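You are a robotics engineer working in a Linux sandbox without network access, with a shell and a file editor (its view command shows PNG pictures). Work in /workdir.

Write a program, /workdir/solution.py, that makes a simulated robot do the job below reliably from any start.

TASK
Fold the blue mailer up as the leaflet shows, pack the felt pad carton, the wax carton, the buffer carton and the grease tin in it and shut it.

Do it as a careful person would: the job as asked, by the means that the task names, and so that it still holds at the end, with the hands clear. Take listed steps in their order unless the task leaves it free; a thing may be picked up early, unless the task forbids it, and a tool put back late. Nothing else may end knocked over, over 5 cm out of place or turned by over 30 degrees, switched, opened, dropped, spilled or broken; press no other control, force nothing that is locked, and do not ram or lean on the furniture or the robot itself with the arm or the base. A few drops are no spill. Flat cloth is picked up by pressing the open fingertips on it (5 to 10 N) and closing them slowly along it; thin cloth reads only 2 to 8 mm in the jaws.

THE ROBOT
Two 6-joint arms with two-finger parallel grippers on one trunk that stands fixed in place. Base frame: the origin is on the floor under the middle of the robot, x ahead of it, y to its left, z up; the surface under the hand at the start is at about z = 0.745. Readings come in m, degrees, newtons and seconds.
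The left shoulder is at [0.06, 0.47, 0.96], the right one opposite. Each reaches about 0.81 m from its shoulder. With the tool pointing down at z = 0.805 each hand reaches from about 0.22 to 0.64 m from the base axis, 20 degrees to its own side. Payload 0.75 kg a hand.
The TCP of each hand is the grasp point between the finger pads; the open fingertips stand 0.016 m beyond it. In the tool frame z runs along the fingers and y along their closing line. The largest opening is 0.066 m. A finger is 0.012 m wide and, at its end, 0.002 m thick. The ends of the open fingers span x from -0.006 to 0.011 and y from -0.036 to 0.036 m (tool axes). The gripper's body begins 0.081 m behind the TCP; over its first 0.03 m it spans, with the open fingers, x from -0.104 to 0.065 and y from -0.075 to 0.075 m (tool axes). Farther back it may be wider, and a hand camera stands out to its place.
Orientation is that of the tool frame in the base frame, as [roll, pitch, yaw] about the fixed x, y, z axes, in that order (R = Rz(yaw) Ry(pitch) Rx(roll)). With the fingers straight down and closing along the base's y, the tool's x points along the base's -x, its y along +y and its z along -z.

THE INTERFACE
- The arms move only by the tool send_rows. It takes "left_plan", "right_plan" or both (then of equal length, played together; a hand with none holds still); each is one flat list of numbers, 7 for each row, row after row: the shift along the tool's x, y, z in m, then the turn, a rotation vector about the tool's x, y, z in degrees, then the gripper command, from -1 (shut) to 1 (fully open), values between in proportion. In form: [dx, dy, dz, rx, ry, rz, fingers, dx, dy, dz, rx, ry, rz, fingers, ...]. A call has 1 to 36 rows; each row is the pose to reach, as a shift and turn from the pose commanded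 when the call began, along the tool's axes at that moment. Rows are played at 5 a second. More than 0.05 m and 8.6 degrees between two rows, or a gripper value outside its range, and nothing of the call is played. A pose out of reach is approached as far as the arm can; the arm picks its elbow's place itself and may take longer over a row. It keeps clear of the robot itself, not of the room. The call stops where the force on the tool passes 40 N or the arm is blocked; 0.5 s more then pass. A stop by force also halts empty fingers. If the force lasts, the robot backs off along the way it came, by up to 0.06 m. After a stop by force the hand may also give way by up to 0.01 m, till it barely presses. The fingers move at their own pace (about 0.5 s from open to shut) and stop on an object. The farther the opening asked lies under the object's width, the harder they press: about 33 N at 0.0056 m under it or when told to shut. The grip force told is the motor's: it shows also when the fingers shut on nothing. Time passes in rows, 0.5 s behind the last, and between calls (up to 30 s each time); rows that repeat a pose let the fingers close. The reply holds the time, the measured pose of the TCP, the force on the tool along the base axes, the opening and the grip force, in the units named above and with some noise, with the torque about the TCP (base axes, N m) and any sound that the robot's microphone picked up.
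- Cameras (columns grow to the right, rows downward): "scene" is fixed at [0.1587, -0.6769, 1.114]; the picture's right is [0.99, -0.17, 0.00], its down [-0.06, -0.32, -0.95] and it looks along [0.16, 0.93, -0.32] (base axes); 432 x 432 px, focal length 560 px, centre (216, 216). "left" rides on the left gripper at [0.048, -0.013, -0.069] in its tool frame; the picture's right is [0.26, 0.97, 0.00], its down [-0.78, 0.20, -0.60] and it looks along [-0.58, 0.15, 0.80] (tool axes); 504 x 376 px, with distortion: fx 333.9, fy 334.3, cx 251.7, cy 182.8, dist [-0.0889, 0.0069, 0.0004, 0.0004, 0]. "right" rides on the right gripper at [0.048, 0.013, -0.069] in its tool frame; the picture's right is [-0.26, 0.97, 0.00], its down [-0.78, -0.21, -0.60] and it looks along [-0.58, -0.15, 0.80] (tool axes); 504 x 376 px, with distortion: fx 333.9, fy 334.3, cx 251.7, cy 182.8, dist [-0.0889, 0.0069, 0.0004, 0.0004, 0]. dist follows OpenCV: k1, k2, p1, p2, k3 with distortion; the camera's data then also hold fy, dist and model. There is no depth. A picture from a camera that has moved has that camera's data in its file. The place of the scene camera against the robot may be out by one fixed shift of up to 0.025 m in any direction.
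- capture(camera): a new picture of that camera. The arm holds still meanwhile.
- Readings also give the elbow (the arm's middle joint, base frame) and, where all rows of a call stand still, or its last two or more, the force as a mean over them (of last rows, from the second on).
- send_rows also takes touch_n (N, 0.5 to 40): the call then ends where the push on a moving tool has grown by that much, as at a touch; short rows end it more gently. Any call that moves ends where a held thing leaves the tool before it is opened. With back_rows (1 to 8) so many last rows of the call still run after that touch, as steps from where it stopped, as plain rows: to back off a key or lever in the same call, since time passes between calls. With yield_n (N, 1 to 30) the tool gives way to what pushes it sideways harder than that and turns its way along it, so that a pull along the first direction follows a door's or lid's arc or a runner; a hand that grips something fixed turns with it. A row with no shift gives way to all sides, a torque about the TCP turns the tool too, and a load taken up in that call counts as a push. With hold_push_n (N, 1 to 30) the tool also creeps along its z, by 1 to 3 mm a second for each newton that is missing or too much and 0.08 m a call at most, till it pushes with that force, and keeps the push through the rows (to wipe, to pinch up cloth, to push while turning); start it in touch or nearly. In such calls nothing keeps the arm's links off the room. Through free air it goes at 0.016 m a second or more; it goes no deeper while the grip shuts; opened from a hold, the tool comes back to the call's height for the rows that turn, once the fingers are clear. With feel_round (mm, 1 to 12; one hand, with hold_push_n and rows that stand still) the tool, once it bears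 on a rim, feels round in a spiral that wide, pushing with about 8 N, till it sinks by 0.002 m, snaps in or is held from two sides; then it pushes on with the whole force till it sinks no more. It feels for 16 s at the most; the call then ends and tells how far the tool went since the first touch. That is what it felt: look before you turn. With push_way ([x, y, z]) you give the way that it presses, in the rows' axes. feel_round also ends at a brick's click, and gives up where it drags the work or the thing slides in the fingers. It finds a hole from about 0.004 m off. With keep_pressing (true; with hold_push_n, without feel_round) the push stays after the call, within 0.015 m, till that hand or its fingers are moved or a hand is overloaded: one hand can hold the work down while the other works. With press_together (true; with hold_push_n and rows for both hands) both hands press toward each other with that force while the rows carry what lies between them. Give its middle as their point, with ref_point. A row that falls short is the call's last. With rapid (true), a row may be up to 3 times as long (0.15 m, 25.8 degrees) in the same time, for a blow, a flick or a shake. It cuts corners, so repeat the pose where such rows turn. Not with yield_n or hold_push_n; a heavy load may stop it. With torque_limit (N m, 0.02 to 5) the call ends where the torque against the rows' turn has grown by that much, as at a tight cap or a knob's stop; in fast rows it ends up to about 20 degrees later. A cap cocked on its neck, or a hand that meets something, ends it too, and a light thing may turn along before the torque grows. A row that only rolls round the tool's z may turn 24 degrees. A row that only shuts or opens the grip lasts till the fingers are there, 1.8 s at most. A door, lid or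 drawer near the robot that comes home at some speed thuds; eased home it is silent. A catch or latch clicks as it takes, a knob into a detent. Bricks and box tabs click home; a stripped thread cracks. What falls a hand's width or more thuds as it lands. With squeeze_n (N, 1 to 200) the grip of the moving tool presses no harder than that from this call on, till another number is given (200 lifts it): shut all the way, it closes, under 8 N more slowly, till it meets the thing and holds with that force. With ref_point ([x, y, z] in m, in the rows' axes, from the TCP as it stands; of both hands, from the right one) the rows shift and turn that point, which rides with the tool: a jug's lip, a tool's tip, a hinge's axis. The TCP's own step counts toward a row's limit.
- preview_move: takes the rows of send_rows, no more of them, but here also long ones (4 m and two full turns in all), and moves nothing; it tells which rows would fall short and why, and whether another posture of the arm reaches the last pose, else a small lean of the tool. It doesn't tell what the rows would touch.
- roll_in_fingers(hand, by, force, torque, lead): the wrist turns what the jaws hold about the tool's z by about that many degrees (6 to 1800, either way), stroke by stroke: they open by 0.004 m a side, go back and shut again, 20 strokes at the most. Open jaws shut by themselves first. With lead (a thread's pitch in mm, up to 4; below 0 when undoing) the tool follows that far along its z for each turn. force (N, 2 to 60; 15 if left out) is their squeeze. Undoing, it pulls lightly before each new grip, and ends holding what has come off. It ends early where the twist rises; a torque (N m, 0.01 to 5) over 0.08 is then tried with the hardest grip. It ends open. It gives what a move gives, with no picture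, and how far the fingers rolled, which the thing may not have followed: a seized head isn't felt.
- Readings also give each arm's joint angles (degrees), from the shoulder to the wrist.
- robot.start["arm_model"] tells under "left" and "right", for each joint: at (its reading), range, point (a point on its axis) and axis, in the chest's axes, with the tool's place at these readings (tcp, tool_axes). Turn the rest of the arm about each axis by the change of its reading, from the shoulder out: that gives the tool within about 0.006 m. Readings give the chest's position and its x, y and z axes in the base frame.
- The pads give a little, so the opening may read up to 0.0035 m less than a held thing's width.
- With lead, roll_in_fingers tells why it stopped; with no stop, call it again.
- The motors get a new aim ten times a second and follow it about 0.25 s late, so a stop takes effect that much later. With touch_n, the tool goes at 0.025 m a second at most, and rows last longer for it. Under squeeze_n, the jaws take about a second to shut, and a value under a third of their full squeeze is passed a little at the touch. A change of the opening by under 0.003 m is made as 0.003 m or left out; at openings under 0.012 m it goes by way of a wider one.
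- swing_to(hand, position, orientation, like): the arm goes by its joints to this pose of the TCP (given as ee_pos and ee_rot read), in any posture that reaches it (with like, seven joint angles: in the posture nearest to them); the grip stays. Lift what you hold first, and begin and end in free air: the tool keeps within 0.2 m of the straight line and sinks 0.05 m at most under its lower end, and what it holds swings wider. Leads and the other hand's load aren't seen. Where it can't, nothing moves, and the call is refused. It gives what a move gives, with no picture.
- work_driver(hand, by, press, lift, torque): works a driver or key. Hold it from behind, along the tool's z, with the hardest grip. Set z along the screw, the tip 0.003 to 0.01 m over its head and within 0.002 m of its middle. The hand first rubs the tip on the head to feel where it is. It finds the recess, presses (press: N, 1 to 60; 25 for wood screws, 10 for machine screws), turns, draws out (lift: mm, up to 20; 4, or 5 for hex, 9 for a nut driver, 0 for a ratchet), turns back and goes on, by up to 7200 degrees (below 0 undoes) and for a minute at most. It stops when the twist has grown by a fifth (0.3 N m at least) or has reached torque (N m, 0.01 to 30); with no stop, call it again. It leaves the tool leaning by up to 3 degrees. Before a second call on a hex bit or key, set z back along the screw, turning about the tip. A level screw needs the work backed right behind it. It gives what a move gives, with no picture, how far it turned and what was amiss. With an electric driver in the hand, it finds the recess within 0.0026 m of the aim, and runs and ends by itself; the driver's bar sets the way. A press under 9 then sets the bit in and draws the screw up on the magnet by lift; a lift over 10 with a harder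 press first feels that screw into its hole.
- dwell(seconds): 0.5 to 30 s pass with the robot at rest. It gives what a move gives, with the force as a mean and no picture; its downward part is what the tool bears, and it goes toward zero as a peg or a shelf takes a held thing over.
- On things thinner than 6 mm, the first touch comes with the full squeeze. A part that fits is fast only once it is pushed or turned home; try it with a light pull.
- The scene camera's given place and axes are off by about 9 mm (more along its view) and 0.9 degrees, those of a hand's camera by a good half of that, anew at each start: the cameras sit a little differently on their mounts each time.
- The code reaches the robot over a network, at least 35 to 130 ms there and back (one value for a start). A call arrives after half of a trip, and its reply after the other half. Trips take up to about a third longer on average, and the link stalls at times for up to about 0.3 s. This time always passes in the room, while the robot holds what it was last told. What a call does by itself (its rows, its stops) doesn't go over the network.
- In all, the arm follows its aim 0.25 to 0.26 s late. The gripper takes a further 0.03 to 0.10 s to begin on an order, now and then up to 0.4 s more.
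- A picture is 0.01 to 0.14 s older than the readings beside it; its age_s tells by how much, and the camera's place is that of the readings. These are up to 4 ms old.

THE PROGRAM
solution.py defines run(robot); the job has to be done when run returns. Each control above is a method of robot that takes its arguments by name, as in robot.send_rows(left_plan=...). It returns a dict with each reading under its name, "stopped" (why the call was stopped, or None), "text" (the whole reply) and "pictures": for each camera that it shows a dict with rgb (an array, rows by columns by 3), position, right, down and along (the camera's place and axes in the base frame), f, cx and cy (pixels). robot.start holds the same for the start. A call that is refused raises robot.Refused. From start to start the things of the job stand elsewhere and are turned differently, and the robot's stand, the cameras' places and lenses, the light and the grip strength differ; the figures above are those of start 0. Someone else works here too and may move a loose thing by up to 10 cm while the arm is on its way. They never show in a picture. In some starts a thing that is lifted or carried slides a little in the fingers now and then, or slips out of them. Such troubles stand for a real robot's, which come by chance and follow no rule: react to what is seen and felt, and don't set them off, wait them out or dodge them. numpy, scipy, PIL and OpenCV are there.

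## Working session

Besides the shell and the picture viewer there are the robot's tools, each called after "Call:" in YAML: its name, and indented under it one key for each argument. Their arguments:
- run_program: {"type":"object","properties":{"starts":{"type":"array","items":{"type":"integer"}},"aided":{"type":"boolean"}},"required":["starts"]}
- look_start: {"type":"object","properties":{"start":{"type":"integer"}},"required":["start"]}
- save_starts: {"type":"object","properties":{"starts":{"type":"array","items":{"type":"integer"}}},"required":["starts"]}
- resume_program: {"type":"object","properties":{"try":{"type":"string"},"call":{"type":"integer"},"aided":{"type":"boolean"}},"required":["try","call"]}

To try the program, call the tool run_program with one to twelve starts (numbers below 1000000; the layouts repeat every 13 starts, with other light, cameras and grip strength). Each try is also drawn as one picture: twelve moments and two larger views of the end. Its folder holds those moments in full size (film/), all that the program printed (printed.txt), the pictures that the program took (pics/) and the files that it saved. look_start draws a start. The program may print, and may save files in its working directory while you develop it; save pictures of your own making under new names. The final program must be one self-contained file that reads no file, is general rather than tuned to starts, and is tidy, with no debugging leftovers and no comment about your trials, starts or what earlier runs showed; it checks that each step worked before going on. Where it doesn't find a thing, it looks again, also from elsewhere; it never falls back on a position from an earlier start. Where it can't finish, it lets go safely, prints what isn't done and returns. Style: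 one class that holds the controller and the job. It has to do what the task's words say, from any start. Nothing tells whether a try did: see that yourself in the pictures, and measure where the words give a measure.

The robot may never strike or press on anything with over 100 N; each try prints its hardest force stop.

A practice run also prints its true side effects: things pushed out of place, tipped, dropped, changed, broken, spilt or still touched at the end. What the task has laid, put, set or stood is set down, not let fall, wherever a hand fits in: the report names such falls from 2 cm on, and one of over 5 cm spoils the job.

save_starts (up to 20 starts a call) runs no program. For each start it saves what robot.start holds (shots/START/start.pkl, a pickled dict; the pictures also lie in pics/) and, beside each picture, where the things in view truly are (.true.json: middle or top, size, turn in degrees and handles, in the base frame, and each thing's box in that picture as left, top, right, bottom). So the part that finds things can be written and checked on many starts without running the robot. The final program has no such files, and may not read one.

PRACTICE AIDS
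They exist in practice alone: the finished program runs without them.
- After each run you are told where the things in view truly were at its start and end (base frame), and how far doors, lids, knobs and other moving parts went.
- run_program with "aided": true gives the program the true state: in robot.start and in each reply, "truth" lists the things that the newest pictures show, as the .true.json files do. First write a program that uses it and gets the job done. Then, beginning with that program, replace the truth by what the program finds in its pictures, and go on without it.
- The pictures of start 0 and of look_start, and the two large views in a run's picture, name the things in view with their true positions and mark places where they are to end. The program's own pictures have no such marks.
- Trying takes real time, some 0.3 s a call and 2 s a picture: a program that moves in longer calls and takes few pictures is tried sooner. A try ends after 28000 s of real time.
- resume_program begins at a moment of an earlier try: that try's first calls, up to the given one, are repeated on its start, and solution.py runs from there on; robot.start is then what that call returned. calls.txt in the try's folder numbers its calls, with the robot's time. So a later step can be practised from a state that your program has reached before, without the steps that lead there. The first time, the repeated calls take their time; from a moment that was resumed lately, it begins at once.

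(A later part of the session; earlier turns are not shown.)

```bash
cd /workdir; cat s/50_job.py
```

```text
    # ---- holding and folding ----

    def approach(self, hand, target):
        """Takes a hand to where it begins to work on the mailer, and makes sure that this has not been moved."""
        self.travel(hand, target)
        if self.holder:
            return
        place, angles = self.place, self.angles
        self.observe([self.sample_mailer(self.view(camera)) for camera in ("scene", self.other(hand))])
        moved = np.abs(self.place - place) > [8, 8, 4]
        if moved.any():
            raise RuntimeError("the mailer has been moved")
        self.place, self.angles = place, angles

    def pinch(self, hand, least, most, squeeze=200):
        """Shuts the fingers on something of such a thickness."""
        self.grip(hand, 0, 3 if squeeze > 30 else 6, squeeze)
        self.show(hand, 'pinch')
        if not least <= self.last[f"{hand}_width"] * 1000 <= most:
            raise RuntimeError(f"the {hand} hand did not get hold")

    def pin_base(self, hand, wall):
        """Presses the base on the table near its middle, clear of a wall that is to come up."""
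        spots = [(u, SIDE[hand] * v, CARD) for u in (-12, 0, 12) for v in (-20, 5, 30, 55)]
        turns = self.leaning(-65 * SIDE[hand], 35, (25, 61))
        points, turns = np.repeat(spots, len(turns), 0), np.tile(turns, (len(spots), 1, 1))
        stages = [self.stage(points + [0, 0, up], turns, push=DOWN, back=back) for up, back in ((30, 50), (8, 0))]
        stages += [self.stage(points, turns, push=DOWN, force=21 * DOWN, angles={wall: angle}) for angle in (65, 100)]
        stages[-1]["cost"] += (((points - [0, -20 * SIDE[hand], CARD]) / [8, 20, 1]) ** 2).sum(1)
        way = self.choose(hand, stages, rigid=True)
        self.approach(hand, way[0])
        self.follow(hand, way[1:2], pace=20)
        self.follow(hand, way[2:3], pace=5, rest=2)
        self.show(hand, 'pinned')

    def clamp(self, hand, press=16):
        """Grips the front wall from above and presses it down, which holds the mailer and keeps that wall upright."""
        turns = self.forking(0, [0], range(-60, 61, 10))
        turns = turns[SIDE[hand] * turns[:, 1, 2] < -0.3]
        points = np.repeat([[-63, SIDE[hand] * v, 48] for v in (25, 40, 55)], len(turns), 0)
        turns = np.tile(turns, (3, 1, 1))
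        stages = [self.stage(points - [out, 0, 0], turns, opening, back=back, touch=["front wall"])
                  for out, opening, back in ((6, OPEN, 60), (6, OPEN, 0), (0, 36, 0))]
        across = SIDE[hand] * (points[:, 1, None] + turns[:, 1] @ (self.hand_points[0] - [2, 0, 16]).T)
        stages[-1]["cost"] += (np.maximum(15 - across.min(1), 0) / 8) ** 2 + (points[:, 1] / 25) ** 2
        way = self.choose(hand, stages, rigid=True)
        self.approach(hand, way[0])
        self.follow(hand, way[1:])
        self.pinch(hand, 0.5, 5)
        self.nudge(hand, force=(0, 0, -press), rest=2)
        self.angles["front wall"] = 90

    def drag(self, hand, place):
        """Slides the mailer, which the hand holds, to another place."""
        position, axes = self.pose_of(hand, self.joints[hand])
        point, press, targets = self.to_mailer(position), self.force[hand], []
        for share in np.linspace(0, 1, 6)[1:]:
            between = self.place + share * (np.array(place) - self.place)
            targets.append((self.to_base(point, between), self.about(2, between[2] - self.place[2]) @ axes,
                            self.opening[hand], np.zeros(3)))
        self.nudge(hand, force=(0, 0, 0), rest=0)
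        self.follow(hand, targets, pace=15, rest=2)
        self.place = np.array(place, float)
        self.nudge(hand, force=press, rest=2)

    def release(self, hand, back=60, up=40):
        """Lifts a hand off and draws it back along its fingers, as far as the arm can."""
        position, axes = self.pose_of(hand, self.joints[hand])
        for share in (1, 0.7, 0.4, 0.1):
            ends = (position + [0, 0, 8], position + [0, 0, up] - share * back * axes[:, 2])
            rows = self.rows_along(hand, [(end, axes, self.opening[hand], np.zeros(3)) for end in ends], 25)
            if rows:
                self.play(hand, rows, 0)
                return

    def slide(self, hand, place, goal, spots, height, press, touch=()):
        """Presses both open fingertips on a flat thing, at one of the spots, and drags it from its place to a goal (x, y).

        The fingertips creep on it, so they move briskly, and a little farther than the thing is to go.
        A hand that is stopped presses more lightly from then on. Returns where to look for the thing.
        """
        press *= self.firmness[hand]
        pairs = [((u, v, height), turn) for u, v, toward in spots for turn in self.forking(toward, [0], range(-40, 41, 10))]
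        points, turns = (np.array(part) for part in zip(*pairs))
        shift = np.r_[goal - place[:2], 0] @ self.about(2, place[2])
        pull = DOWN + 0.4 * shift / np.linalg.norm(shift)
        stops = ((0, 45, 0), (0, 8, 0), (0, 0, DOWN), (0.1, 0, pull), (1.1, 0, pull), (1.1, 0, pull), (1.1, 4, 0), (1.1, 45, 0))
        way = self.choose(hand, [self.stage(points + share * shift + [0, 0, up], turns, 58, 0, DOWN, np.full(3, press) * push,
                                            None if share else touch, place=place) for share, up, push in stops], rigid=True)
        self.travel(hand, way[0])
        self.follow(hand, way[1:2], pace=20)
        self.follow(hand, way[2:3], pace=5)
        if self.attempt("sliding", lambda: self.follow(hand, way[3:], pace=36, rest=0)):
            return np.r_[goal, place[2]]
        self.firmness[hand] *= 0.8
        return place

    def turned_place(self, by):
        """Where the blank comes to lie when it is turned by so many degrees."""
        pivot = np.array([40, -80 * np.sign(by), 0])
        return np.r_[self.to_base(pivot - self.about(2, by) @ pivot)[:2], self.place[2] + by]

    def turn_blank(self, by):
        """Turns the blank by drawing a fingertip along the table, toward the robot, against the edge of a side."""
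        hand, start = "left" if by > 0 else "right", np.array([72, 212 * np.sign(by), 0])
        stops = [(self.place, up, push) for up, push in ((40, 0), (6, 0), (-2, 1.5))]
        stops += [(self.turned_place(angle), 0, 0.5) for angle in np.linspace(0, by + 2.5 * np.sign(by), 4)[1:]]
        way = self.choose(hand, [self.stage(start + [0, 0, up], self.leaning(0, 90, (10, 41)), push=DOWN, facing=0, force=push * DOWN,
                                            place=place) for place, up, push in stops + [(stops[-1][0], 40, 0)]], rigid=True)
        floor = self.touch_table(hand, way, DOWN)
        self.show(hand, 'floor %.1f' % floor)
        self.follow(hand, [(position + [0, 0, np.clip(floor, 0, 3)], *rest) for position, *rest in way[3:]], pace=10, rest=0)
        self.place = self.turned_place(by)

    def touch_table(self, hand, way, finger):
        """Comes down onto the table along a way, and tells by how much the fingertip stays above where it should."""
        self.travel(hand, way[0])
        self.follow(hand, way[1:2])
        self.settle(hand)
        self.follow(hand, way[2:3], pace=4, rest=2)
        axes = way[2][1]
        return self.fingertip(hand, np.sign(axes[:, 1] @ self.about(2, self.place[2]) @ finger))[2]

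    def pry_ear(self, hand, end, push):
        """Presses a fingertip against the edge of a flat ear and lifts it by friction, so that a finger fits under."""
        sign, u = SIDE[hand], 90 if end == "back" else -90
        outward, turns = np.array([0, sign, 0.0]), self.forking(-90 * sign, [7], range(-20, 21, 10))

        def stages(floor):
            stops = [(162.5, 40, 0, 0), (162.5, 6, 0, 0), (162.5, -2, 0, -2), (157, floor, push, -1)]
            stops += [(100 + 57 * np.cos(angle), floor + 57 * np.sin(angle), push, 2) for angle in np.radians(range(7, 36, 7))]
            return [self.stage(np.array([u, sign * v, z]), turns, OPEN, outward, force=[0, 0, up] - inward * outward)
                    for v, z, inward, up in stops + [(168, 42, 0, 0), (168, 70, 0, 0)]]

        floor = self.touch_table(hand, self.choose(hand, stages(0), rigid=True), outward)
        way = self.choose(hand, stages(floor), onward=True, rigid=True)
        self.follow(hand, way[3:4], pace=3, rest=2)
        self.show(hand, 'floor %.1f' % floor)
        self.follow(hand, way[4:-2], rest=0)
        self.show(hand, 'pried')
        self.follow(hand, way[-2:], rest=0)

    def astride(self, name, slants):
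        """The tool turns, on the flat blank, that have a panel between the fingers and point at its hinge aslant."""
        fingers = self.about(2, np.array(slants)) @ -np.array([*PANELS[name][2], 0])
        return np.array([np.c_[np.cross([0, 0, up], along), [0, 0, up], along] for along in fingers for up in (1, -1)])

    def fold_wall(self, hand, end, far=156):
        """Pinches a raised ear at its root, and swings the wall by it far past square, so that it stays upright."""
        sign, ahead = SIDE[hand], 1 if end == "back" else -1
        wall, ear, start = f"{end} wall", f"{hand} {end} ear", self.angles[f"{end} wall"]
        slants = -sign * ahead * np.array([10, 20, 30, 40])

        def held(angle, opening=0, back=0, force=(0, 0, 0)):
            angles = {wall: angle, ear: np.interp(angle, [0, 70, 110, 156], [51, 12, -4, -36])}
            turn, shift = self.fold({**self.angles, **angles})[ear]
            return self.stage(turn @ [ahead * 111, sign * 105, CARD / 2] + shift, turn @ self.astride(ear, slants), opening,
                              back=back, force=force, angles=angles, touch=[wall, ear, "lid", f"{hand} wing"])

        stages = []
        for v, up, share in ((185, 40, 0), (170, 4, 0), (145, 4, 0), (118, 6, 1)):
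            point, push = self.underside(wall, ahead * 102, sign * v, {})
            turn = self.fold({**self.angles, ear: np.interp(start, [0, 70], [40, 12])})[ear][0]
            stages.append(self.stage(point + push * (up - min(0.7 * start, 25)), turn @ self.astride(ear, share * slants),
                                     OPEN, -push, touch=[wall, ear] if stages else ()))
        stages.append(held(start, 14))
        for angle in (*np.linspace(start, 100, 7)[1:], *np.linspace(100, far, 5)[1:]):
            push = self.underside(wall, 0, 0, {wall: angle})[1]
            stages.append(held(angle, force=push * min(1 + angle / 30, 4) + DOWN * np.interp(angle, [60, 100, 156], [0, 8, 11])))
        stages += [held(angle, force=5 * DOWN) for angle in (130, 110, 88)] + [held(88, 36, back) for back in (0, 45, 90)]
        way = self.choose(hand, stages, rigid=True)
        self.travel(hand, way[0])
        self.follow(hand, way[1:2])
        self.settle(hand)
        self.follow(hand, way[2:5], pace=10, rest=2)
        self.pinch(hand, 0.5, 9)
        self.follow(hand, way[5:11], rest=0)
        self.show(hand, 'at 100')
        self.angles[wall] = 100
        self.let_go()
        self.park(self.other(hand), 400)
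        self.follow(hand, way[11:15], rest=2)
        self.show(hand, 'at end')
        self.follow(hand, way[15:18], rest=0)
        self.grip(hand, 36)
        self.follow(hand, way[18:], pace=20, rest=0)
        self.angles.update({wall: 80, ear: 0})

    def fold_ear(self, hand, side, end):
        """Sweeps an ear in, far past square, so that it stays near square when it springs back."""
        name, sign = f"{side} {end} ear", SIDE[side]
        spot = (93.5 if end == "back" else -93.5, sign * 143)
        start = self.angles[name]
        turns = self.leaning(-90 * sign, 100, (15, 61))
        point, push = self.underside(name, *spot, {name: min(start, 0) - 25})
        stages = [self.stage(point, turns, push=push, back=back, facing=-0.3) for back in (45, 0)]
        for angle in np.linspace(start, 155, 11):
            point, push = self.underside(name, *spot, {name: angle})
            stages.append(self.stage(point, turns, push=push, force=push * max(angle, 0) / 50, touch=[name],
                                     angles={name: angle}, facing=np.interp(angle, [0, 120], [0, 0.35])))
        way = self.choose(hand, stages)
        self.travel(hand, way[0])
        self.follow(hand, way[1:])
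        self.follow(hand, [(*stop[:3], np.zeros(3)) for stop in way[::-1]], pace=20, rest=0)
        self.angles[name] = 80

    def push_panel(self, hand, name, spot, start, end, turns, force=0.0, at=None):
        """Pushes a panel with the shut fingers from one angle to another, and comes back the same way."""
        stages = []
        for angle in np.linspace(start, end, int(abs(end - start) / 15) + 2):
            point, push = self.underside(at or name, *spot, {name: angle})
            if not stages:
                stages.append(self.stage(point, turns, push=push, back=40, facing=0))
            stages.append(self.stage(point, turns, push=push, force=push * force * (angle - start) / (end - start),
                                     touch=[at or name], angles={name: max(angle, self.angles[name])}, facing=0.1))
        way = self.choose(hand, stages)
        self.travel(hand, way[0])
        self.follow(hand, way[1:])
        self.follow(hand, [(*stop[:3], np.zeros(3)) for stop in way[::-1]], pace=20, rest=0)

    def chain(self, side, outer, top=0, inner=0):
        return {f"{side} outer wall": outer, f"{side} wall top": top, f"{side} inner wall": inner}

    def lift_side(self, side):
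        """The holding hand raises the mailer to let a finger under one side, which is then bent up as a whole."""
        hand, sign, name = side, SIDE[side], f"{side} inner wall"
        inward, turns = np.array([0, -sign, 0.0]), self.forking(-90 * sign, [30, 37], range(-30, 31, 10))
        stages = [self.stage([-30, sign * v, 14], turns, OPEN, -inward) for v in (262, 226)]
        for lift, reach in ((12, 224), (22, 222), (34, 220), (46, 218), (58, 216), (70, 215), (82, 215)):
            angles = self.chain(side, lift)
            point, push = self.underside(name, -30, sign * reach, angles)
            stages.append(self.stage(point - push * max(48 - lift, 0) / 4, turns, OPEN, -inward, None, 2 * push,
                                     list(angles), angles))
        way = self.choose(hand, stages)
        self.travel(hand, way[0])
        holder = self.other(hand)
        far = 105 if self.angles[f"{holder} outer wall"] > 80 else 238
        by = sign * np.degrees(34 / (far + 238))
        self.nudge(holder, force=(0, 0, 0), rest=0)
        self.rock(holder, by, 0, (0, -sign * far, 0))
        self.show(holder, 'raised')
        self.follow(hand, way[1:3])
        self.show(hand, 'under')
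        self.rock(holder, -by, 0, (0, -sign * far, 0))
        self.nudge(holder, force=(0, 0, -16))
        self.follow(hand, way[3:])
        self.follow(hand, [(*way[-3][:3], np.zeros(3))], pace=20, rest=0)
        self.nudge(hand, -70 * inward, pace=20, rest=0)
        self.angles.update(self.chain(side, 40))

    def crease_side(self, side, far=122):
< truncated lines 252-256 >
...1, 1))
        touch = [*self.chain(side, 0), f"{side} front ear", f"{side} back ear"]

        def held(outer, top, opening=0, back=0, force=0):
            angles = self.chain(side, outer, top)
            turn, shift = self.fold({**self.angles, **angles})[name]
            return self.stage(spots @ turn.T + shift, turn @ flat, opening, back=back, angles=angles,
                              force=-force * self.underside(f"{side} outer wall", 0, 0, angles)[1], touch=touch)

        stages, start = [], self.angles[f"{side} outer wall"]
        steep = self.fold({**self.angles, **self.chain(side, 72)})[name][0] @ flat
        for outer, reach, opening in ((start - 5, 258, OPEN), (start - 2, 226, OPEN), (55, 222, OPEN), (68, 212, 36)):
            point, push = self.underside(f"{side} inner wall", 0, sign * reach, self.chain(side, outer))
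            stages.append(self.stage(point, steep, opening, -push, touch=touch, angles=self.chain(side, max(outer, start))))
        stages.append(held(72, 0, 16))
        stages += [held(72 - 69 * share, far * share, force=4 + 3 * share) for share in np.linspace(0, 1, 7)[1:]]
        stages += [held(40, 75), held(72, 40), held(45, 55), held(45, 55, 44), held(45, 55, 44, 100)]
        way = self.choose(hand, stages, rigid=True)
        self.travel(hand, way[0])
        self.follow(hand, way[1:5])
        self.settle(hand)
        self.pinch(hand, 0.5, 6)
        self.follow(hand, way[5:11], pace=6, rest=2)
        self.show(hand, 'stamped')
        self.follow(hand, way[11:14], rest=0)
        self.grip(hand, 44)
        self.follow(hand, way[15:], pace=20, rest=0)
        self.angles.update(self.chain(side, 42, 58))

    def roll_side(self, side):
        """One finger stands the outer wall up and then the other rolls the inner wall down; both end pinching them.

        An inner wall that came down before the outer one is upright would drag the ears inward and jam on them.
        """
        hand, sign = side, SIDE[side]
        inward, toward, sways = np.array([0, -sign, 0.0]), -90 * sign, range(-30, 31, 10)
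        touch = [*self.chain(side, 0), f"{side} front ear", f"{side} back ear"]
        stages = []
        for v, height, tilt, opening, outer, top, inner, push in (
                (210, 36, 55, 66, 42, 58, 0, 0), (180, 30, 55, 66, 47, 58, 0, 0), (160, 34, 55, 66, 57, 62, 0, 1),
                (140, 38, 55, 66, 68, 62, 0, 2), (120, 40, 55, 66, 79, 60, 0, 3), (105.5, 41, 54, 66, 90, 56, 0, 4),
                (105.5, 34, 45, 66, 90, 70, 0, 4), (105.5, 28, 37, 64, 90, 88, 5, 4), (105.5, 23, 28, 58, 90, 88, 20, 3),
                (105.5, 21, 19, 50, 90, 88, 35, 2), (105.5, 21, 10, 40, 90, 88, 47, 1), (105.5, 21, 2, 32, 90, 88, 57, 0),
                (105.5, 21, -4, 26, 90, 88, 64, 0)):
            stages.append(self.stage(np.array([-12, sign * v, height]), self.forking(toward, [tilt], sways), opening, -inward,
                                     None, push * inward - [0, 0, 3 * (inner > 0)], touch if stages else (),
                                     self.chain(side, outer, top, inner)))
        way = self.choose(hand, stages)
        self.travel(hand, way[0])
        self.follow(hand, way[1:3], pace=8)
        self.show(hand, 'past wing')
        self.nudge(self.other(hand), force=(0, 0, -15))
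        self.follow(hand, way[3:6], pace=8, rest=3)
        self.show(hand, 'stood')
        self.follow(hand, way[6:], pace=6)
        self.show(hand, 'rolled')
        self.pinch(hand, 7, 32)

    def click_side(self, side):
        """Works the pinched inner wall down till its tabs click: the hand rolls out gripping lightly, and in gripping hard."""
        sign = SIDE[side]
        self.play(side, [(self.read_joints(side), 0, 4 * DOWN)], 4)
        self.rock(side, -6 * sign, 4)
        for back, squeeze in ((4, 22), (14, 200), (14, 200), (14, 200)):
            self.grip(side, 0, 4, 5)
            self.rock(side, -back * sign, 2)
            self.grip(side, 0, 4, squeeze)
            for by, press in ((6, 6), (4, 8), (4, 8)):
                self.rock(side, by * sign, press)
                self.show(side, 'sq%d rock%d' % (squeeze, by))
                if self.clicked:
                    self.rock(side, 3 * sign, 9)
                    return

    def press_side(self, side):
        """Presses on the top of a side that stands with its tabs only part way in, at one spot after another, till they click."""
        turns = self.forking(0, range(0, 31, 10), (-10, 0, 10))
        for u in (0, 25, -25):
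            stops = ((30, 0), (8, 0), (0, 14), (0, 24), (8, 0), (30, 0))
            way = self.choose(side, [self.stage(np.array([u, SIDE[side] * 98.5, 68.5 + up]), turns, push=DOWN, force=press * DOWN,
                                                touch=self.chain(side, 0)) for up, press in stops], rigid=True)
            self.travel(side, way[0])
            self.follow(side, way[1:2])
            self.settle(side)
            for stop in way[2:4]:
                self.follow(side, [stop], pace=4, rest=2)
                self.show(side, 'pressed')
            self.follow(side, way[4:], rest=0)
            if self.clicked:
                return

    def rock(self, hand, by, press, pivot=None):
        """Rolls the hand about the mailer's u axis, round a pivot or round its own fingertips."""
        position, axes = self.pose_of(hand, self.joints[hand])
        heading = self.about(2, self.place[2])
        turn = heading @ self.about(0, by) @ heading.T
        pivot = position + axes @ [2, 0, 16] if pivot is None else self.to_base(pivot)
        self.follow(hand, [(pivot + turn @ (position - pivot), turn @ axes, 0, np.array([0, 0, -press]))], rest=2)

    def clamp_ear(self, hand):
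        """Holds the mailer by a back ear, with the back wall just short of upright so that a side can pass its wing."""
        name, sign, start = f"{hand} back ear", SIDE[hand], self.angles["back wall"]
        flat, stages = self.astride(name, -sign * np.arange(30, 141, 10)), []
        self.angles[name] -= 3
        for wall, opening, back, press in ((start, 44, 50, 0), (start, 44, 0, 0), ((start + 85) / 2, 0, 0, 4), (85, 0, 0, 7)):
            turn, shift = self.fold({**self.angles, "back wall": wall})[name]
            stages.append(self.stage(turn @ [104, sign * 138, CARD / 2] + shift, turn @ flat, opening, back=back,
                                     force=press * DOWN, touch=[name, f"{hand} front ear"], angles={"back wall": wall}))
        way = self.choose(hand, stages, rigid=True)
        self.approach(hand, way[0])
        self.follow(hand, way[1:2])
        self.show(hand, 'astride')
        self.pinch(hand, 0.5, 8)
        self.follow(hand, way[2:], pace=4, rest=2)
        self.show(hand, 'upright')
        self.angles["back wall"] = 85

    def beside(self, hand, twists=(0,)):
        """The tool turns that come at the standing lid from a hand's own side, closing across it."""
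        return self.forking(0, [0], [-SIDE[hand] * sway for sway in range(50, 91, 10)], twists)

    def clamp_side(self, hand, press=16):
        """Grips a locked side wall and presses it down, clear of where the flap and the wings are to come."""
        turns = self.forking(-90 * SIDE[hand], [0], range(-50, 51, 10))
        turns = turns[turns[:, 0, 2] > 0.3]
        way = self.choose(hand, [self.stage(np.array([-22, SIDE[hand] * 100.4, 46]), turns, 40, back=back,
                                            touch=self.chain(hand, 0), angles={"flap": 70}) for back in (60, 0)])
        self.approach(hand, way[0])
        self.follow(hand, way[1:])
        self.pinch(hand, 5, 14)
        self.nudge(hand, force=(0, 0, -press), rest=2)

    def bend(self, hand, name, spot, slants, end, lean=0, force=0):
        """Creases a panel of the lid: it lies between the fingers, whose tips pinch its hinge, and turns with them."""
        flat, start, lid, stages = self.astride(name, slants), self.angles[name], self.angles["lid"], []
        for share, opening, back in ((0, OPEN, 85), (0, OPEN, 0), *((share, 0, 0) for share in np.linspace(0, 1, 7)),
                                     (1, 24, 0), (0.8, 40, 40), (0.7, 40, 85)):
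            angles = {name: start + share * (end - start), "lid": lid + share * (lean - lid)}
            turn, shift = self.fold({**self.angles, **angles})[name]
            stages.append(self.stage(turn @ [*spot, CARD / 2] + shift, turn @ flat, opening, back=back, angles=angles,
                                     force=(force * (share > 0) * (opening == 0), 0, 0), touch=[name, "lid"]))
        way = self.choose(hand, stages, rigid=True)
        self.travel(hand, way[0])
        self.follow(hand, way[1:2])
        self.grip(hand, 0, 3)
        self.follow(hand, way[3:9])
        self.grip(hand, 24)
        self.follow(hand, way[10:], pace=20)
        self.angles[name] = 0.55 * end

    def flatten(self, hand, name, spot, turns, force, far, gap):
        """One finger sweeps a panel of the lid round while the other goes behind the lid; then both pinch it to a gap."""
        front = np.array([-1.0, 0, 0])
        point, push = self.underside(name, *spot, {name: 10})
        stages = [self.stage(point, turns, 10, front, back=back) for back in (50, 0)]
        sweep = ((40, 30, 0), (60, 52, 0.5), (80, 64, 1), (100, 64, 1), (118, 52, 1), (135, 38, 0.5), (150, 29, 0), (162, 20, 0))
        for angle, opening, share in (stop for stop in sweep if stop[0] <= far):
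            point, push = self.underside(name, *spot, {name: angle})
            stages.append(self.stage(point, turns, opening, front, None, push * force * share, [name, "lid"], {name: angle}))
        way = self.choose(hand, stages)
        self.travel(hand, way[0])
        self.follow(hand, way[1:])
        self.grip(hand, gap, 3)
        self.show(hand, 'flat')
        self.follow(hand, [(*stop[:3], np.zeros(3)) for stop in way[:2:-1]], pace=20, rest=0)
        self.release(hand, 60, 10)
        self.angles[name] = 0.55 * far

    def fold_flap(self, hand):
        """Creases the flap so that it stays well short of square: its spring is what keeps the lid shut."""
        sign = SIDE[hand]
        self.bend(hand, "flap", (245, sign * 25), [sign * slant for slant in (10, 20, 30, 40, 50)], 90, -5, 3)
        self.flatten(hand, "flap", (287, sign * 15), self.forking(0, [0], [-sign * sway for sway in range(0, 61, 10)]), 6, 138, 27)

    def fold_wing(self, hand):
        """Creases a wing flat, so that it stays square and goes in between the side walls."""
        name, sign = f"{hand} wing", SIDE[hand]
        self.bend(hand, name, (183, sign * 90.5), [-sign * slant for slant in (0, 10, 20, 30)], 70)
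        self.flatten(hand, name, (195, sign * 132), self.beside(hand, (-10, 0, 10)), 4, 172, 0)

    def press_ridge(self, hand, press=16):
        """Holds the mailer by the outer edge of a side wall, which leaves the lid free to shut."""
        turns = self.forking(0, [0], [-SIDE[hand] * sway for sway in (30, 40)])
        point = np.array([0, SIDE[hand] * 104.5, 68.5])
        way = self.choose(hand, [self.stage(point + [0, 0, up], turns, OPEN, back=back, touch=self.chain(hand, 0))
                                 for up, back in ((10, 50), (8, 0), (0, 0))])
        self.approach(hand, way[0])
        self.follow(hand, way[1:2], rest=1)
        self.settle(hand)
        self.follow(hand, [(*way[2][:3], np.array([0, 0, -press]))], pace=5, rest=2)

    def shut_lid(self, hand):
        """The fingers pinch lid and flap toward each other and swing them down; then the lid is pressed home."""
        stages, far, start = [], np.array([1.0, 0, 0]), self.angles["lid"]
        steps = [(start - 8, start - 38, OPEN, 0), (start, start - 38, OPEN, 0), (start, start - 36, 22, 0)]
        steps += [(lid, lid - 34, 22, 1.5) for lid in np.linspace(start, 70, 6)[1:]]
        for lid, tilt, opening, force in steps + [(71, 15, 32, 3), (72, 0, OPEN, 4), (81, 0, OPEN, 6), (90, 0, OPEN, 9)]:
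            point, push = self.underside("lid", 215, SIDE[hand] * 10, {"lid": lid})
            turns = self.forking(0, [tilt], [-SIDE[hand] * sway for sway in range(0, 61, 10)])
            if not stages:
                stages.append(self.stage(point, turns, opening, far, back=60))
            stages.append(self.stage(point, turns, opening, far, None, force * push, ["lid", "flap"],
                                     {"lid": max(lid, start), "flap": 95 if opening > 40 else 110}))
        way = self.choose(hand, stages)
        self.travel(hand, way[0])
        self.follow(hand, way[1:4], pace=8, rest=3)
        self.follow(hand, way[4:], pace=8)
        for press in (14, 20):
            self.nudge(hand, force=(0, 0, -press), rest=2)
            self.show(hand, 'home')

    def carry(self, name):
        """Takes one of the goods by its top, lightly, and sets it down on its spot in the mailer."""
        hand, (length, width, _), place = "right", GOODS[name], self.things[name]
        flips = range(0, 360, 30 if length == width else 180)
        held = self.forking(90, [0], range(-35, 36, 5))
        taken, held = np.vstack([self.about(2, flip) @ held for flip in flips]), np.tile(held, (len(flips), 1, 1))
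        low, slot = self.footing(place) + 8, np.array([*SLOTS[name], CARD + 8])
        stages = [self.stage(np.array([0, 0, z]), taken, opening, back=back, touch=[name], place=place)
                  for z, opening, back in ((low + 20, width + 18, 30), (low, width + 18, 0), (105, width, 0))]
        stages += [self.stage(slot + [short, 0, up], held, width + play, touch=[name]) for short, up, play in (
            (-8, 95, 0), (-8, 25, 0), (-8, 5, 0), (0, 4, 0), (0, 0, 0), (0, 30, 4), (0, 95, 4))]
        way = self.choose(hand, stages, rigid=True, leap=3)
        self.travel(hand, way[0])
        self.settle(hand)
        if not self.is_unmoved(self.view(hand), name):
            raise RuntimeError(f"the {name} has been moved")
        self.follow(hand, way[1:2], rest=2)
        self.pinch(hand, width - 5, width + 3, 7)
        del self.obstacles[name]
        self.carried, shut = name, [(*stop[:2], 0, *stop[3:]) for stop in way]
        try:
            self.follow(hand, shut[2:3], pace=20, rest=0)
            self.approach(hand, shut[3])
            self.set_down(hand, shut[4:8], width)
        except (RuntimeError, self.robot.Refused):
            if self.last[f"{hand}_width"] * 1000 > width - 8:
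                self.release(hand, 0, 40)
                self.travel(hand, shut[2])
                self.set_down(hand, shut[:2], width)
            raise
        self.follow(hand, way[8:], rest=0)

    def set_down(self, hand, way, width):
        """Lowers what a hand carries along a way, and lets go."""
        self.follow(hand, way[:1])
        self.settle(hand)
        self.follow(hand, [*way[1:-1], (*way[-1][:3], DOWN)], pace=6, rest=2)
        self.show(hand, 'down')
        self.carried = None
        self.grip(hand, width + 4)
```

```bash
cd /workdir; cat s/30_motion.py; cat dev/e72.py; cat dev/mk2.sh; cat dev/j.sh; cat dev/ej.py
```

```text
    # ---- moving the arms ----

    @staticmethod
    def other(hand):
        return HANDS[hand == "left"]

    def read_pose(self, hand):
        return (np.array(self.last[f"{hand}_ee_pos"]) * 1000,
                Rotation.from_euler("xyz", self.last[f"{hand}_ee_rot"], degrees=True).as_matrix())

    def read_joints(self, hand):
        """The joint readings, taken from the tool's pose, which is told more finely."""
        return self.solve(hand, *self.read_pose(hand), np.delete(self.last[f"{hand}_joint angles"], 2))

    def fingertip(self, hand, finger=0):
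        """Where the end of a finger (-1, 1), or the middle between both, now is in the mailer's frame."""
        position, axes = self.pose_of(hand, self.read_joints(hand))
        return self.to_mailer(position + axes @ [2, finger * self.last[f"{hand}_width"] * 500, 16])

    def aim(self, hand, joints, force):
        """The pose to command so that the soft joints come to these readings while the tool pushes so."""
        position, axes, origins, frames = self.links(hand, joints)
        sign = -SIDE[hand]
        pivots = [frame[:, k] * s for frame, k, s in zip(frames, (2, 1, 1, 0, 1, 0), (sign, 1, 1, sign, 1, sign))]
        masses = ((0.79, origins[1] + frames[1] @ [20, 0, 230]), (0.32, origins[2] + frames[2] @ [105, 0, 0]),
                  (0.41, origins[2] + frames[2] @ [250, 0, 0]), (0.115, origins[3] + frames[4] @ [46, 0, 10]),
                  (0.6, position + axes @ [-25, 0, -95]))
        weight = [sum(np.cross(centre - origins[j], [0, 0, -9.81 * mass]) @ pivots[j]
                      for mass, centre in masses[max(j - 1, 0):]) for j in range(6)]
        load = (np.cross(pivots, position - np.array(origins)) @ force) / STIFFNESS
        return self.links(hand, joints - SAG * weight + FRICTION * self.slack[hand] + load + self.bias[hand])[:2]

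    def play(self, hand, rows, rest=1, **how):
        """Sends rows of joint readings, opening and force to one arm; a stop on the way raises RuntimeError."""
        rows = rows + rows[-1:] * rest
        while rows:
            origin, frame = previous = self.sent[hand]
            plan, batch, turned = [], [], np.zeros(3)
            while rows and len(plan) < 36 and np.linalg.norm(turned) < 85:
                joints, opening, force = rows[0]
                self.slack[hand] = np.clip(self.slack[hand] + (joints - self.joints[hand]) / 0.15, -1, 1)
                self.joints[hand], self.opening[hand], self.force[hand] = rows[0]
                position, axes = self.aim(hand, joints, force)
                turn = Rotation.from_matrix(previous[1].T @ axes).as_rotvec(degrees=True)
                share = 1 / max(1, np.linalg.norm(position - previous[0]) / 48, np.linalg.norm(turn) / 7.6)
                previous = (previous[0] + share * (position - previous[0]),
                            previous[1] @ Rotation.from_rotvec(share * turn, degrees=True).as_matrix())
                turned = Rotation.from_matrix(frame.T @ previous[1]).as_rotvec(degrees=True)
                plan.append([*(frame.T @ (previous[0] - origin) / 1000), *turned, opening / 33 - 1])
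                batch.append(rows[0])
                rows = rows[int(share == 1):]
            self.last = self.robot.send_rows(**{f"{hand}_plan": np.ravel(plan).tolist()}, **how)
            self.sent[hand] = previous
            self.clicked |= "click" in self.last["text"]
            stopped = self.last["stopped"] or ("out of reach" if "out of reach" in self.last["text"] else None)
            if stopped:
                aims = {each: (self.joints[each], self.opening[each], self.force[each]) for each in HANDS}
                for each in HANDS:
                    self.anchor(each)
                if "left the tool" not in stopped or self.carried:
                    raise RuntimeError(f"the {hand} arm was stopped: {stopped}")
                self.play(self.other(hand), [aims[self.other(hand)]], 0)
                rows = batch[int(re.search(r"row (\d+)", stopped)[1]) - 1:] + rows

    def anchor(self, hand):
        """Commands a hand to stay where it is, without a push: after a stop its command is not known."""
        try:
            self.swing(hand, self.read_joints(hand))
        except self.robot.Refused:
            self.sent[hand] = self.read_pose(hand)

    def swing(self, hand, joints):
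        """Takes an arm by its joints to these readings."""
        self.joints[hand], self.force[hand], self.slack[hand] = joints, np.zeros(3), np.zeros(6)
        position, axes = self.sent[hand] = self.aim(hand, self.joints[hand], self.force[hand])
        self.last = self.robot.swing_to(
            hand=hand, position=(position / 1000).tolist(), like=np.insert(self.joints[hand], 2, 0).tolist(),
            orientation=Rotation.from_matrix(axes).as_euler("xyz", degrees=True).tolist())

    def grip(self, hand, opening, rest=2, squeeze=200):
        """Moves the fingers only."""
        self.play(hand, [(self.joints[hand], opening, self.force[hand])], rest, squeeze_n=squeeze)

    def rows_along(self, hand, targets, pace):
        """The rows that take the TCP along straight lines through (position, axes, opening, force); None if it cannot go so."""
        rows, joints = [], self.joints[hand]
        start = (*self.pose_of(hand, self.joints[hand]), self.opening[hand], self.force[hand])
        for target in targets:
            turn = Rotation.from_matrix(start[1].T @ target[1]).as_rotvec()
            count = 1 + int(max(np.linalg.norm(target[0] - start[0]) / pace, np.degrees(np.linalg.norm(turn)) / 6))
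            for share in np.arange(1, count + 1) / count:
                position, _, opening, force = (a + share * (b - a) for a, b in zip(start[:4], target))
                axes = start[1] @ Rotation.from_rotvec(share * turn).as_matrix()
                joints = self.joints_for(hand, position, axes, joints)
                rows.append((joints, opening, force))
            start = target
        joints = np.array([self.joints[hand]] + [row[0] for row in rows])
        inside = (joints[1:] > JOINT_RANGE[0] - 2) & (joints[1:] < JOINT_RANGE[1] + 2)
        return rows if inside.all() and np.abs(np.diff(joints, axis=0)).max() < 60 else None

    def follow(self, hand, targets, pace=12, rest=1):
        """Moves the TCP along straight lines, at pace mm a row."""
        rows = self.rows_along(hand, targets, pace)
        if not rows:
            raise RuntimeError(f"the {hand} arm cannot follow its way")
        self.play(hand, rows, rest)

    def nudge(self, hand, by=(0, 0, 0), opening=None, force=None, **how):
        """Shifts the hand along the mailer's axes, and changes its opening or its push."""
        position, axes = self.pose_of(hand, self.joints[hand])
        turn = self.about(2, self.place[2])
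        self.follow(hand, [(position + turn @ by, axes, self.opening[hand] if opening is None else opening,
                            self.force[hand] if force is None else turn @ force)], **how)

    def settle(self, hand):
        """Trims the aim of a hand in free air till it stands where it should."""
        for _ in range(4):
            wanted, found = self.joints[hand], self.read_joints(hand)
            if np.linalg.norm(self.pose_of(hand, wanted)[0] - self.pose_of(hand, found)[0]) < 0.8:
                break
            error = np.where(np.abs(wanted - found) > 0.06, wanted - found, 0)
            self.bias[hand] += 0.7 * error * (np.abs(self.slack[hand]) > 0.5)
            self.slack[hand] = np.where(error != 0, np.sign(error), self.slack[hand])
            self.play(hand, [(wanted, self.opening[hand], self.force[hand])])

def exp(s):
    side,holder='right','left'; s.clicked=False
    s.trace=1; s.roll_side(side); s.trace=False
    s.angles.update(s.chain(side,90,60,118)); s.let_go(50); s.holder=side; s.survey(); s.clamp(holder,8); s.holder,s.hold=holder,(s.clamp,holder)
    sign=-1
    s.play(side,[(s.read_joints(side),0,4*DOWN)],4); s.show(side,'anch'); s.rock(side,-6*sign,4); s.show(side,'back6')
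    s.grip(side,0,4,5); s.show(side,'light'); s.rock(side,-4*sign,2); s.show(side,'back4'); s.grip(side,0,4,22); s.show(side,'sq')
    for by,press in ((6,6),(4,8)): s.rock(side,by*sign,press); s.show(side,'rock')
    s.nudge(side,force=(0,0,0),rest=0); s.grip(side,30); s.show(side,'open'); s.release(side,70,10); s.nudge(holder,force=(0,0,-16))
    s.angles.update(s.chain(side,45,60,55)); s.survey('back wall',*s.chain(side,0)); s.show(side,'left')
    if s.angles['right outer wall']>80 or s.fake:
        s.angles.update(s.chain(side,90,75,105)); s.press_side(side); s.survey()
#!/bin/bash
# mk2.sh experiment.py [RUN CALL]... -> solution.py (dev build, with the controller states of those moments inlined), then dry run
cd /workdir; cat s/[0-8]*.py dev/devx.py "$1" > solution.py; shift
python3 - "$@" <<'P' >> solution.py
import sys,glob,pickle,base64,zlib,os
ST={}; a=sys.argv[1:]
for run,c in zip(a[::2],a[1::2]):
    d=glob.glob(f'/workdir/runs/{run}')[0]; L=[l.split() for l in open(d+'/calls.txt') if l.split()[0].isdigit()]
    if c[0]=='t': c=[l[0] for l in L if float(l[1])<=float(c[1:])+.06][-1]
    c=[l[0] for l in L if int(l[0])<=int(c) and l[-1]=='send_rows'][-1]; t=[float(l[1]) for l in L if l[0]==c][0]
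    S=pickle.load(open(d+'/states.pkl','rb')); k=max(x for x in S if x<=t+.06); ST[t]=base64.b64encode(zlib.compress(pickle.dumps(S[k]))).decode(); print('state',k,run,'call',c,file=sys.stderr)
print(f'STATES={ST!r}')
P
ulimit -v 5000000; python3 -u dev/dry2.py ${START:-4} $1 2>/tmp/err || grep -v "^ *[~^]*$" /tmp/err | tail -${TB:-3}
#!/bin/bash
# j.sh LAST [RUN [CALL]] : job build up to step LAST; PRE = python lines run before the job; NODRY skips the dry run
cd /workdir; (sed "s/    s.job(None,LAST)/    ${PRE:-pass}; s.job(${FIRST:-None},$1)/" dev/ej.py) > /tmp/ej.py; dev/mk2.sh /tmp/ej.py "${@:2}" > /tmp/o.txt; tail -${N:-1} /tmp/o.txt | cut -c1-190
def exp(s):
    if s.fake:
        s.seek_blank=lambda:s.at(360,341,26); s.calibrate=lambda n:s.bearings.append((s.place.copy(),[])) or True; s.table_end=-400
        if 'board' not in s.things: s.mark('board',np.array([453,-15,-11.]),*BOARD)
        def sg(n):
            b=s.things['board']
            for (k,g),(u,v) in zip(GOODS.items(),((-98,0),(-30,0),(36,0),(106,42))):
                if k in n: s.mark(k,np.r_[s.to_base([u,v,0],b)[:2],b[2]+90],*g[:2],27)
            s.mark('board',b,*BOARD)
        s.survey_goods=sg
        pe=s.pry_ear
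        def pry(h,e,p): pe(h,e,p); s.angles[f'{h} {e} ear']=12
        s.pry_ear=pry; ck=s.click_side
        def cl(h): ck(h); s.clicked=True
        s.click_side=cl
        def li(n):
            for k in n: s.mark(k,np.r_[s.to_base([*SLOTS[k],0])[:2],s.place[2]],*GOODS[k][:2],21)
            return []
        s.look_inside=li
    s.job(None,LAST)
```

```bash
cd /workdir; ls runs | tail -20; cat runs/128_start52/trace.txt | cut -c1-260 | tail -80; grep -n -i "click" runs/128_start52/*.txt | cut -c1-200 | tail
```

```text
121_start43
121_start51
122_start51
123_start51
124_start41
125_start44
125_start45
125_start46
125_start47
126_start52
126_start53
126_start54
126_start55
126_start56
126_start64
127_start52
127_start64
127_start65
127_start77
128_start52
roll_side r q5 53 cost 47 gap 21 24 25 33 38 36 27 16 9 9 9 9 9 | 66/57/103 66/57/103 52/34/123 -11/20/-168 rw:b[-122   23  -87] 10 lid:b[-122  -35  -83] 13
@806.4 past wing r -13,-136,63 e -1,4,1 F -3,-2,-3 w65.7  M380,125,30 rwt=68 lbe=70 riw=1 row=61 rfe=89 lfe=84 rbe=86 lw=1
1 r -15,-113,66 e -3,8,-0 F -2,-2,-4 w65.7  M380,125,30 t1 rwt=75 riw=2 row=70 low=1 rbe=89
2 r -14,-96,70 e -2,4,2 F -9,-5,2 w65.9  M380,125,30 t2 rwt=72 row=77
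3 r -9,-91,70 e 3,-5,2 F -14,-10,4 w65.9  M381,125,30 t2 rwt=66 row=84 lfe=85
@811.4 stood r -9,-91,70 e 3,-5,2 F -14,-10,4 w65.9 
1 r -7,-87,61 e 5,-6,3 F -3,-7,-1 w65.9  M381,125,30 t2 rwt=76 riw=9
2 r -7,-84,52 e 4,-5,5 F -7,-7,4 w63.6  M380,125,30 t1 rwt=72 riw=25 row=85
3 r -7,-84,43 e 5,-5,6 F -1,-4,6 w56.7  M380,125,30 rwt=67 riw=47 lfe=84
4 r -10,-82,31 e 2,-1,2 F -9,-6,5 w49.3  M378,126,29 riw=67 row=88 rwt=66
5 r -11,-85,26 e 1,0,1 F 9,3,1 w38.9  M378,127,29 riw=80 lbe=72 lfe=86
6 r -12,-87,22 e 0,1,0 F -10,-6,4 w32.1  riw=90
7 r -13,-92,19 e -1,-0,-1 F -14,-8,4 w24.4  riw=99 row=89 rwt=67
@828.6 rolled r -13,-92,19 e -1,-0,-1 F -14,-8,4 w24.4 
@830.4 pinch r -11,-99,18 e 1,-7,-2 F -8,-7,5 w8.8  M378,128,29 riw=111 rwt=69
@843 obs0 0.06 378,129,30 e4,-4,-0 bw=91
clamp l q5 31 cost 8 gap 40 18 18 | -90/20/-0 -90/20/-0 -90/20/-0
@852.4 pinch l -64,39,49 e -1,-1,1 F -2,7,1 w2.3  M373,134,30 fw=88 lfe=84 bw=91 low=0 lid=-1
@855.2 anch r -10,-98,18 e 0,0,-0 F -9,-6,7 w8.6  M373,133,30
@856.6 back6 r -9,-98,17 e 0,1,-0 F 11,6,2 w8.4  M373,134,30
@858.2 light r -9,-98,17 e 0,1,-1 F 12,6,2 w9.0 
@859.3 back4 r -9,-98,17 e 0,1,-1 F 10,5,1 w9.7 
@860.9 sq r -9,-98,17 e 0,1,-1 F 10,5,0 w9.5  M373,134,30
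@862.3 rock r -11,-98,17 e -1,-0,-1 F -10,-6,6 w8.4  M373,133,30
@863.5 rock r -11,-99,17 e -1,-0,-1 F -9,-6,7 w8.6  row=90
@865.7 open r -10,-95,17 e -0,3,-1 F -5,-3,1 w29.6 
@870 obs1 0.06 378,129,30 e5,-4,-0 bw=90 rfe=94(90) row=91 rwt=116(80) riw=63(99)
@870.4 left r -117,-119,253 e -1,4,-4 F 9,5,1 w65.7  M373,133,30 riw=99 rwt=80
@883.0 pressed r -2,-100,69 e -2,-1,-2 F 1,1,15 w0.0  M373,133,30 fw=89
@884.2 pressed r -3,-101,68 e -3,-2,-2 F -3,-1,22 w0.0  rwt=82 riw=97
@890 obs2 0.07 377,129,30 e4,-4,-0 rfe=94(90) riw=105(97)
DONE @890
```

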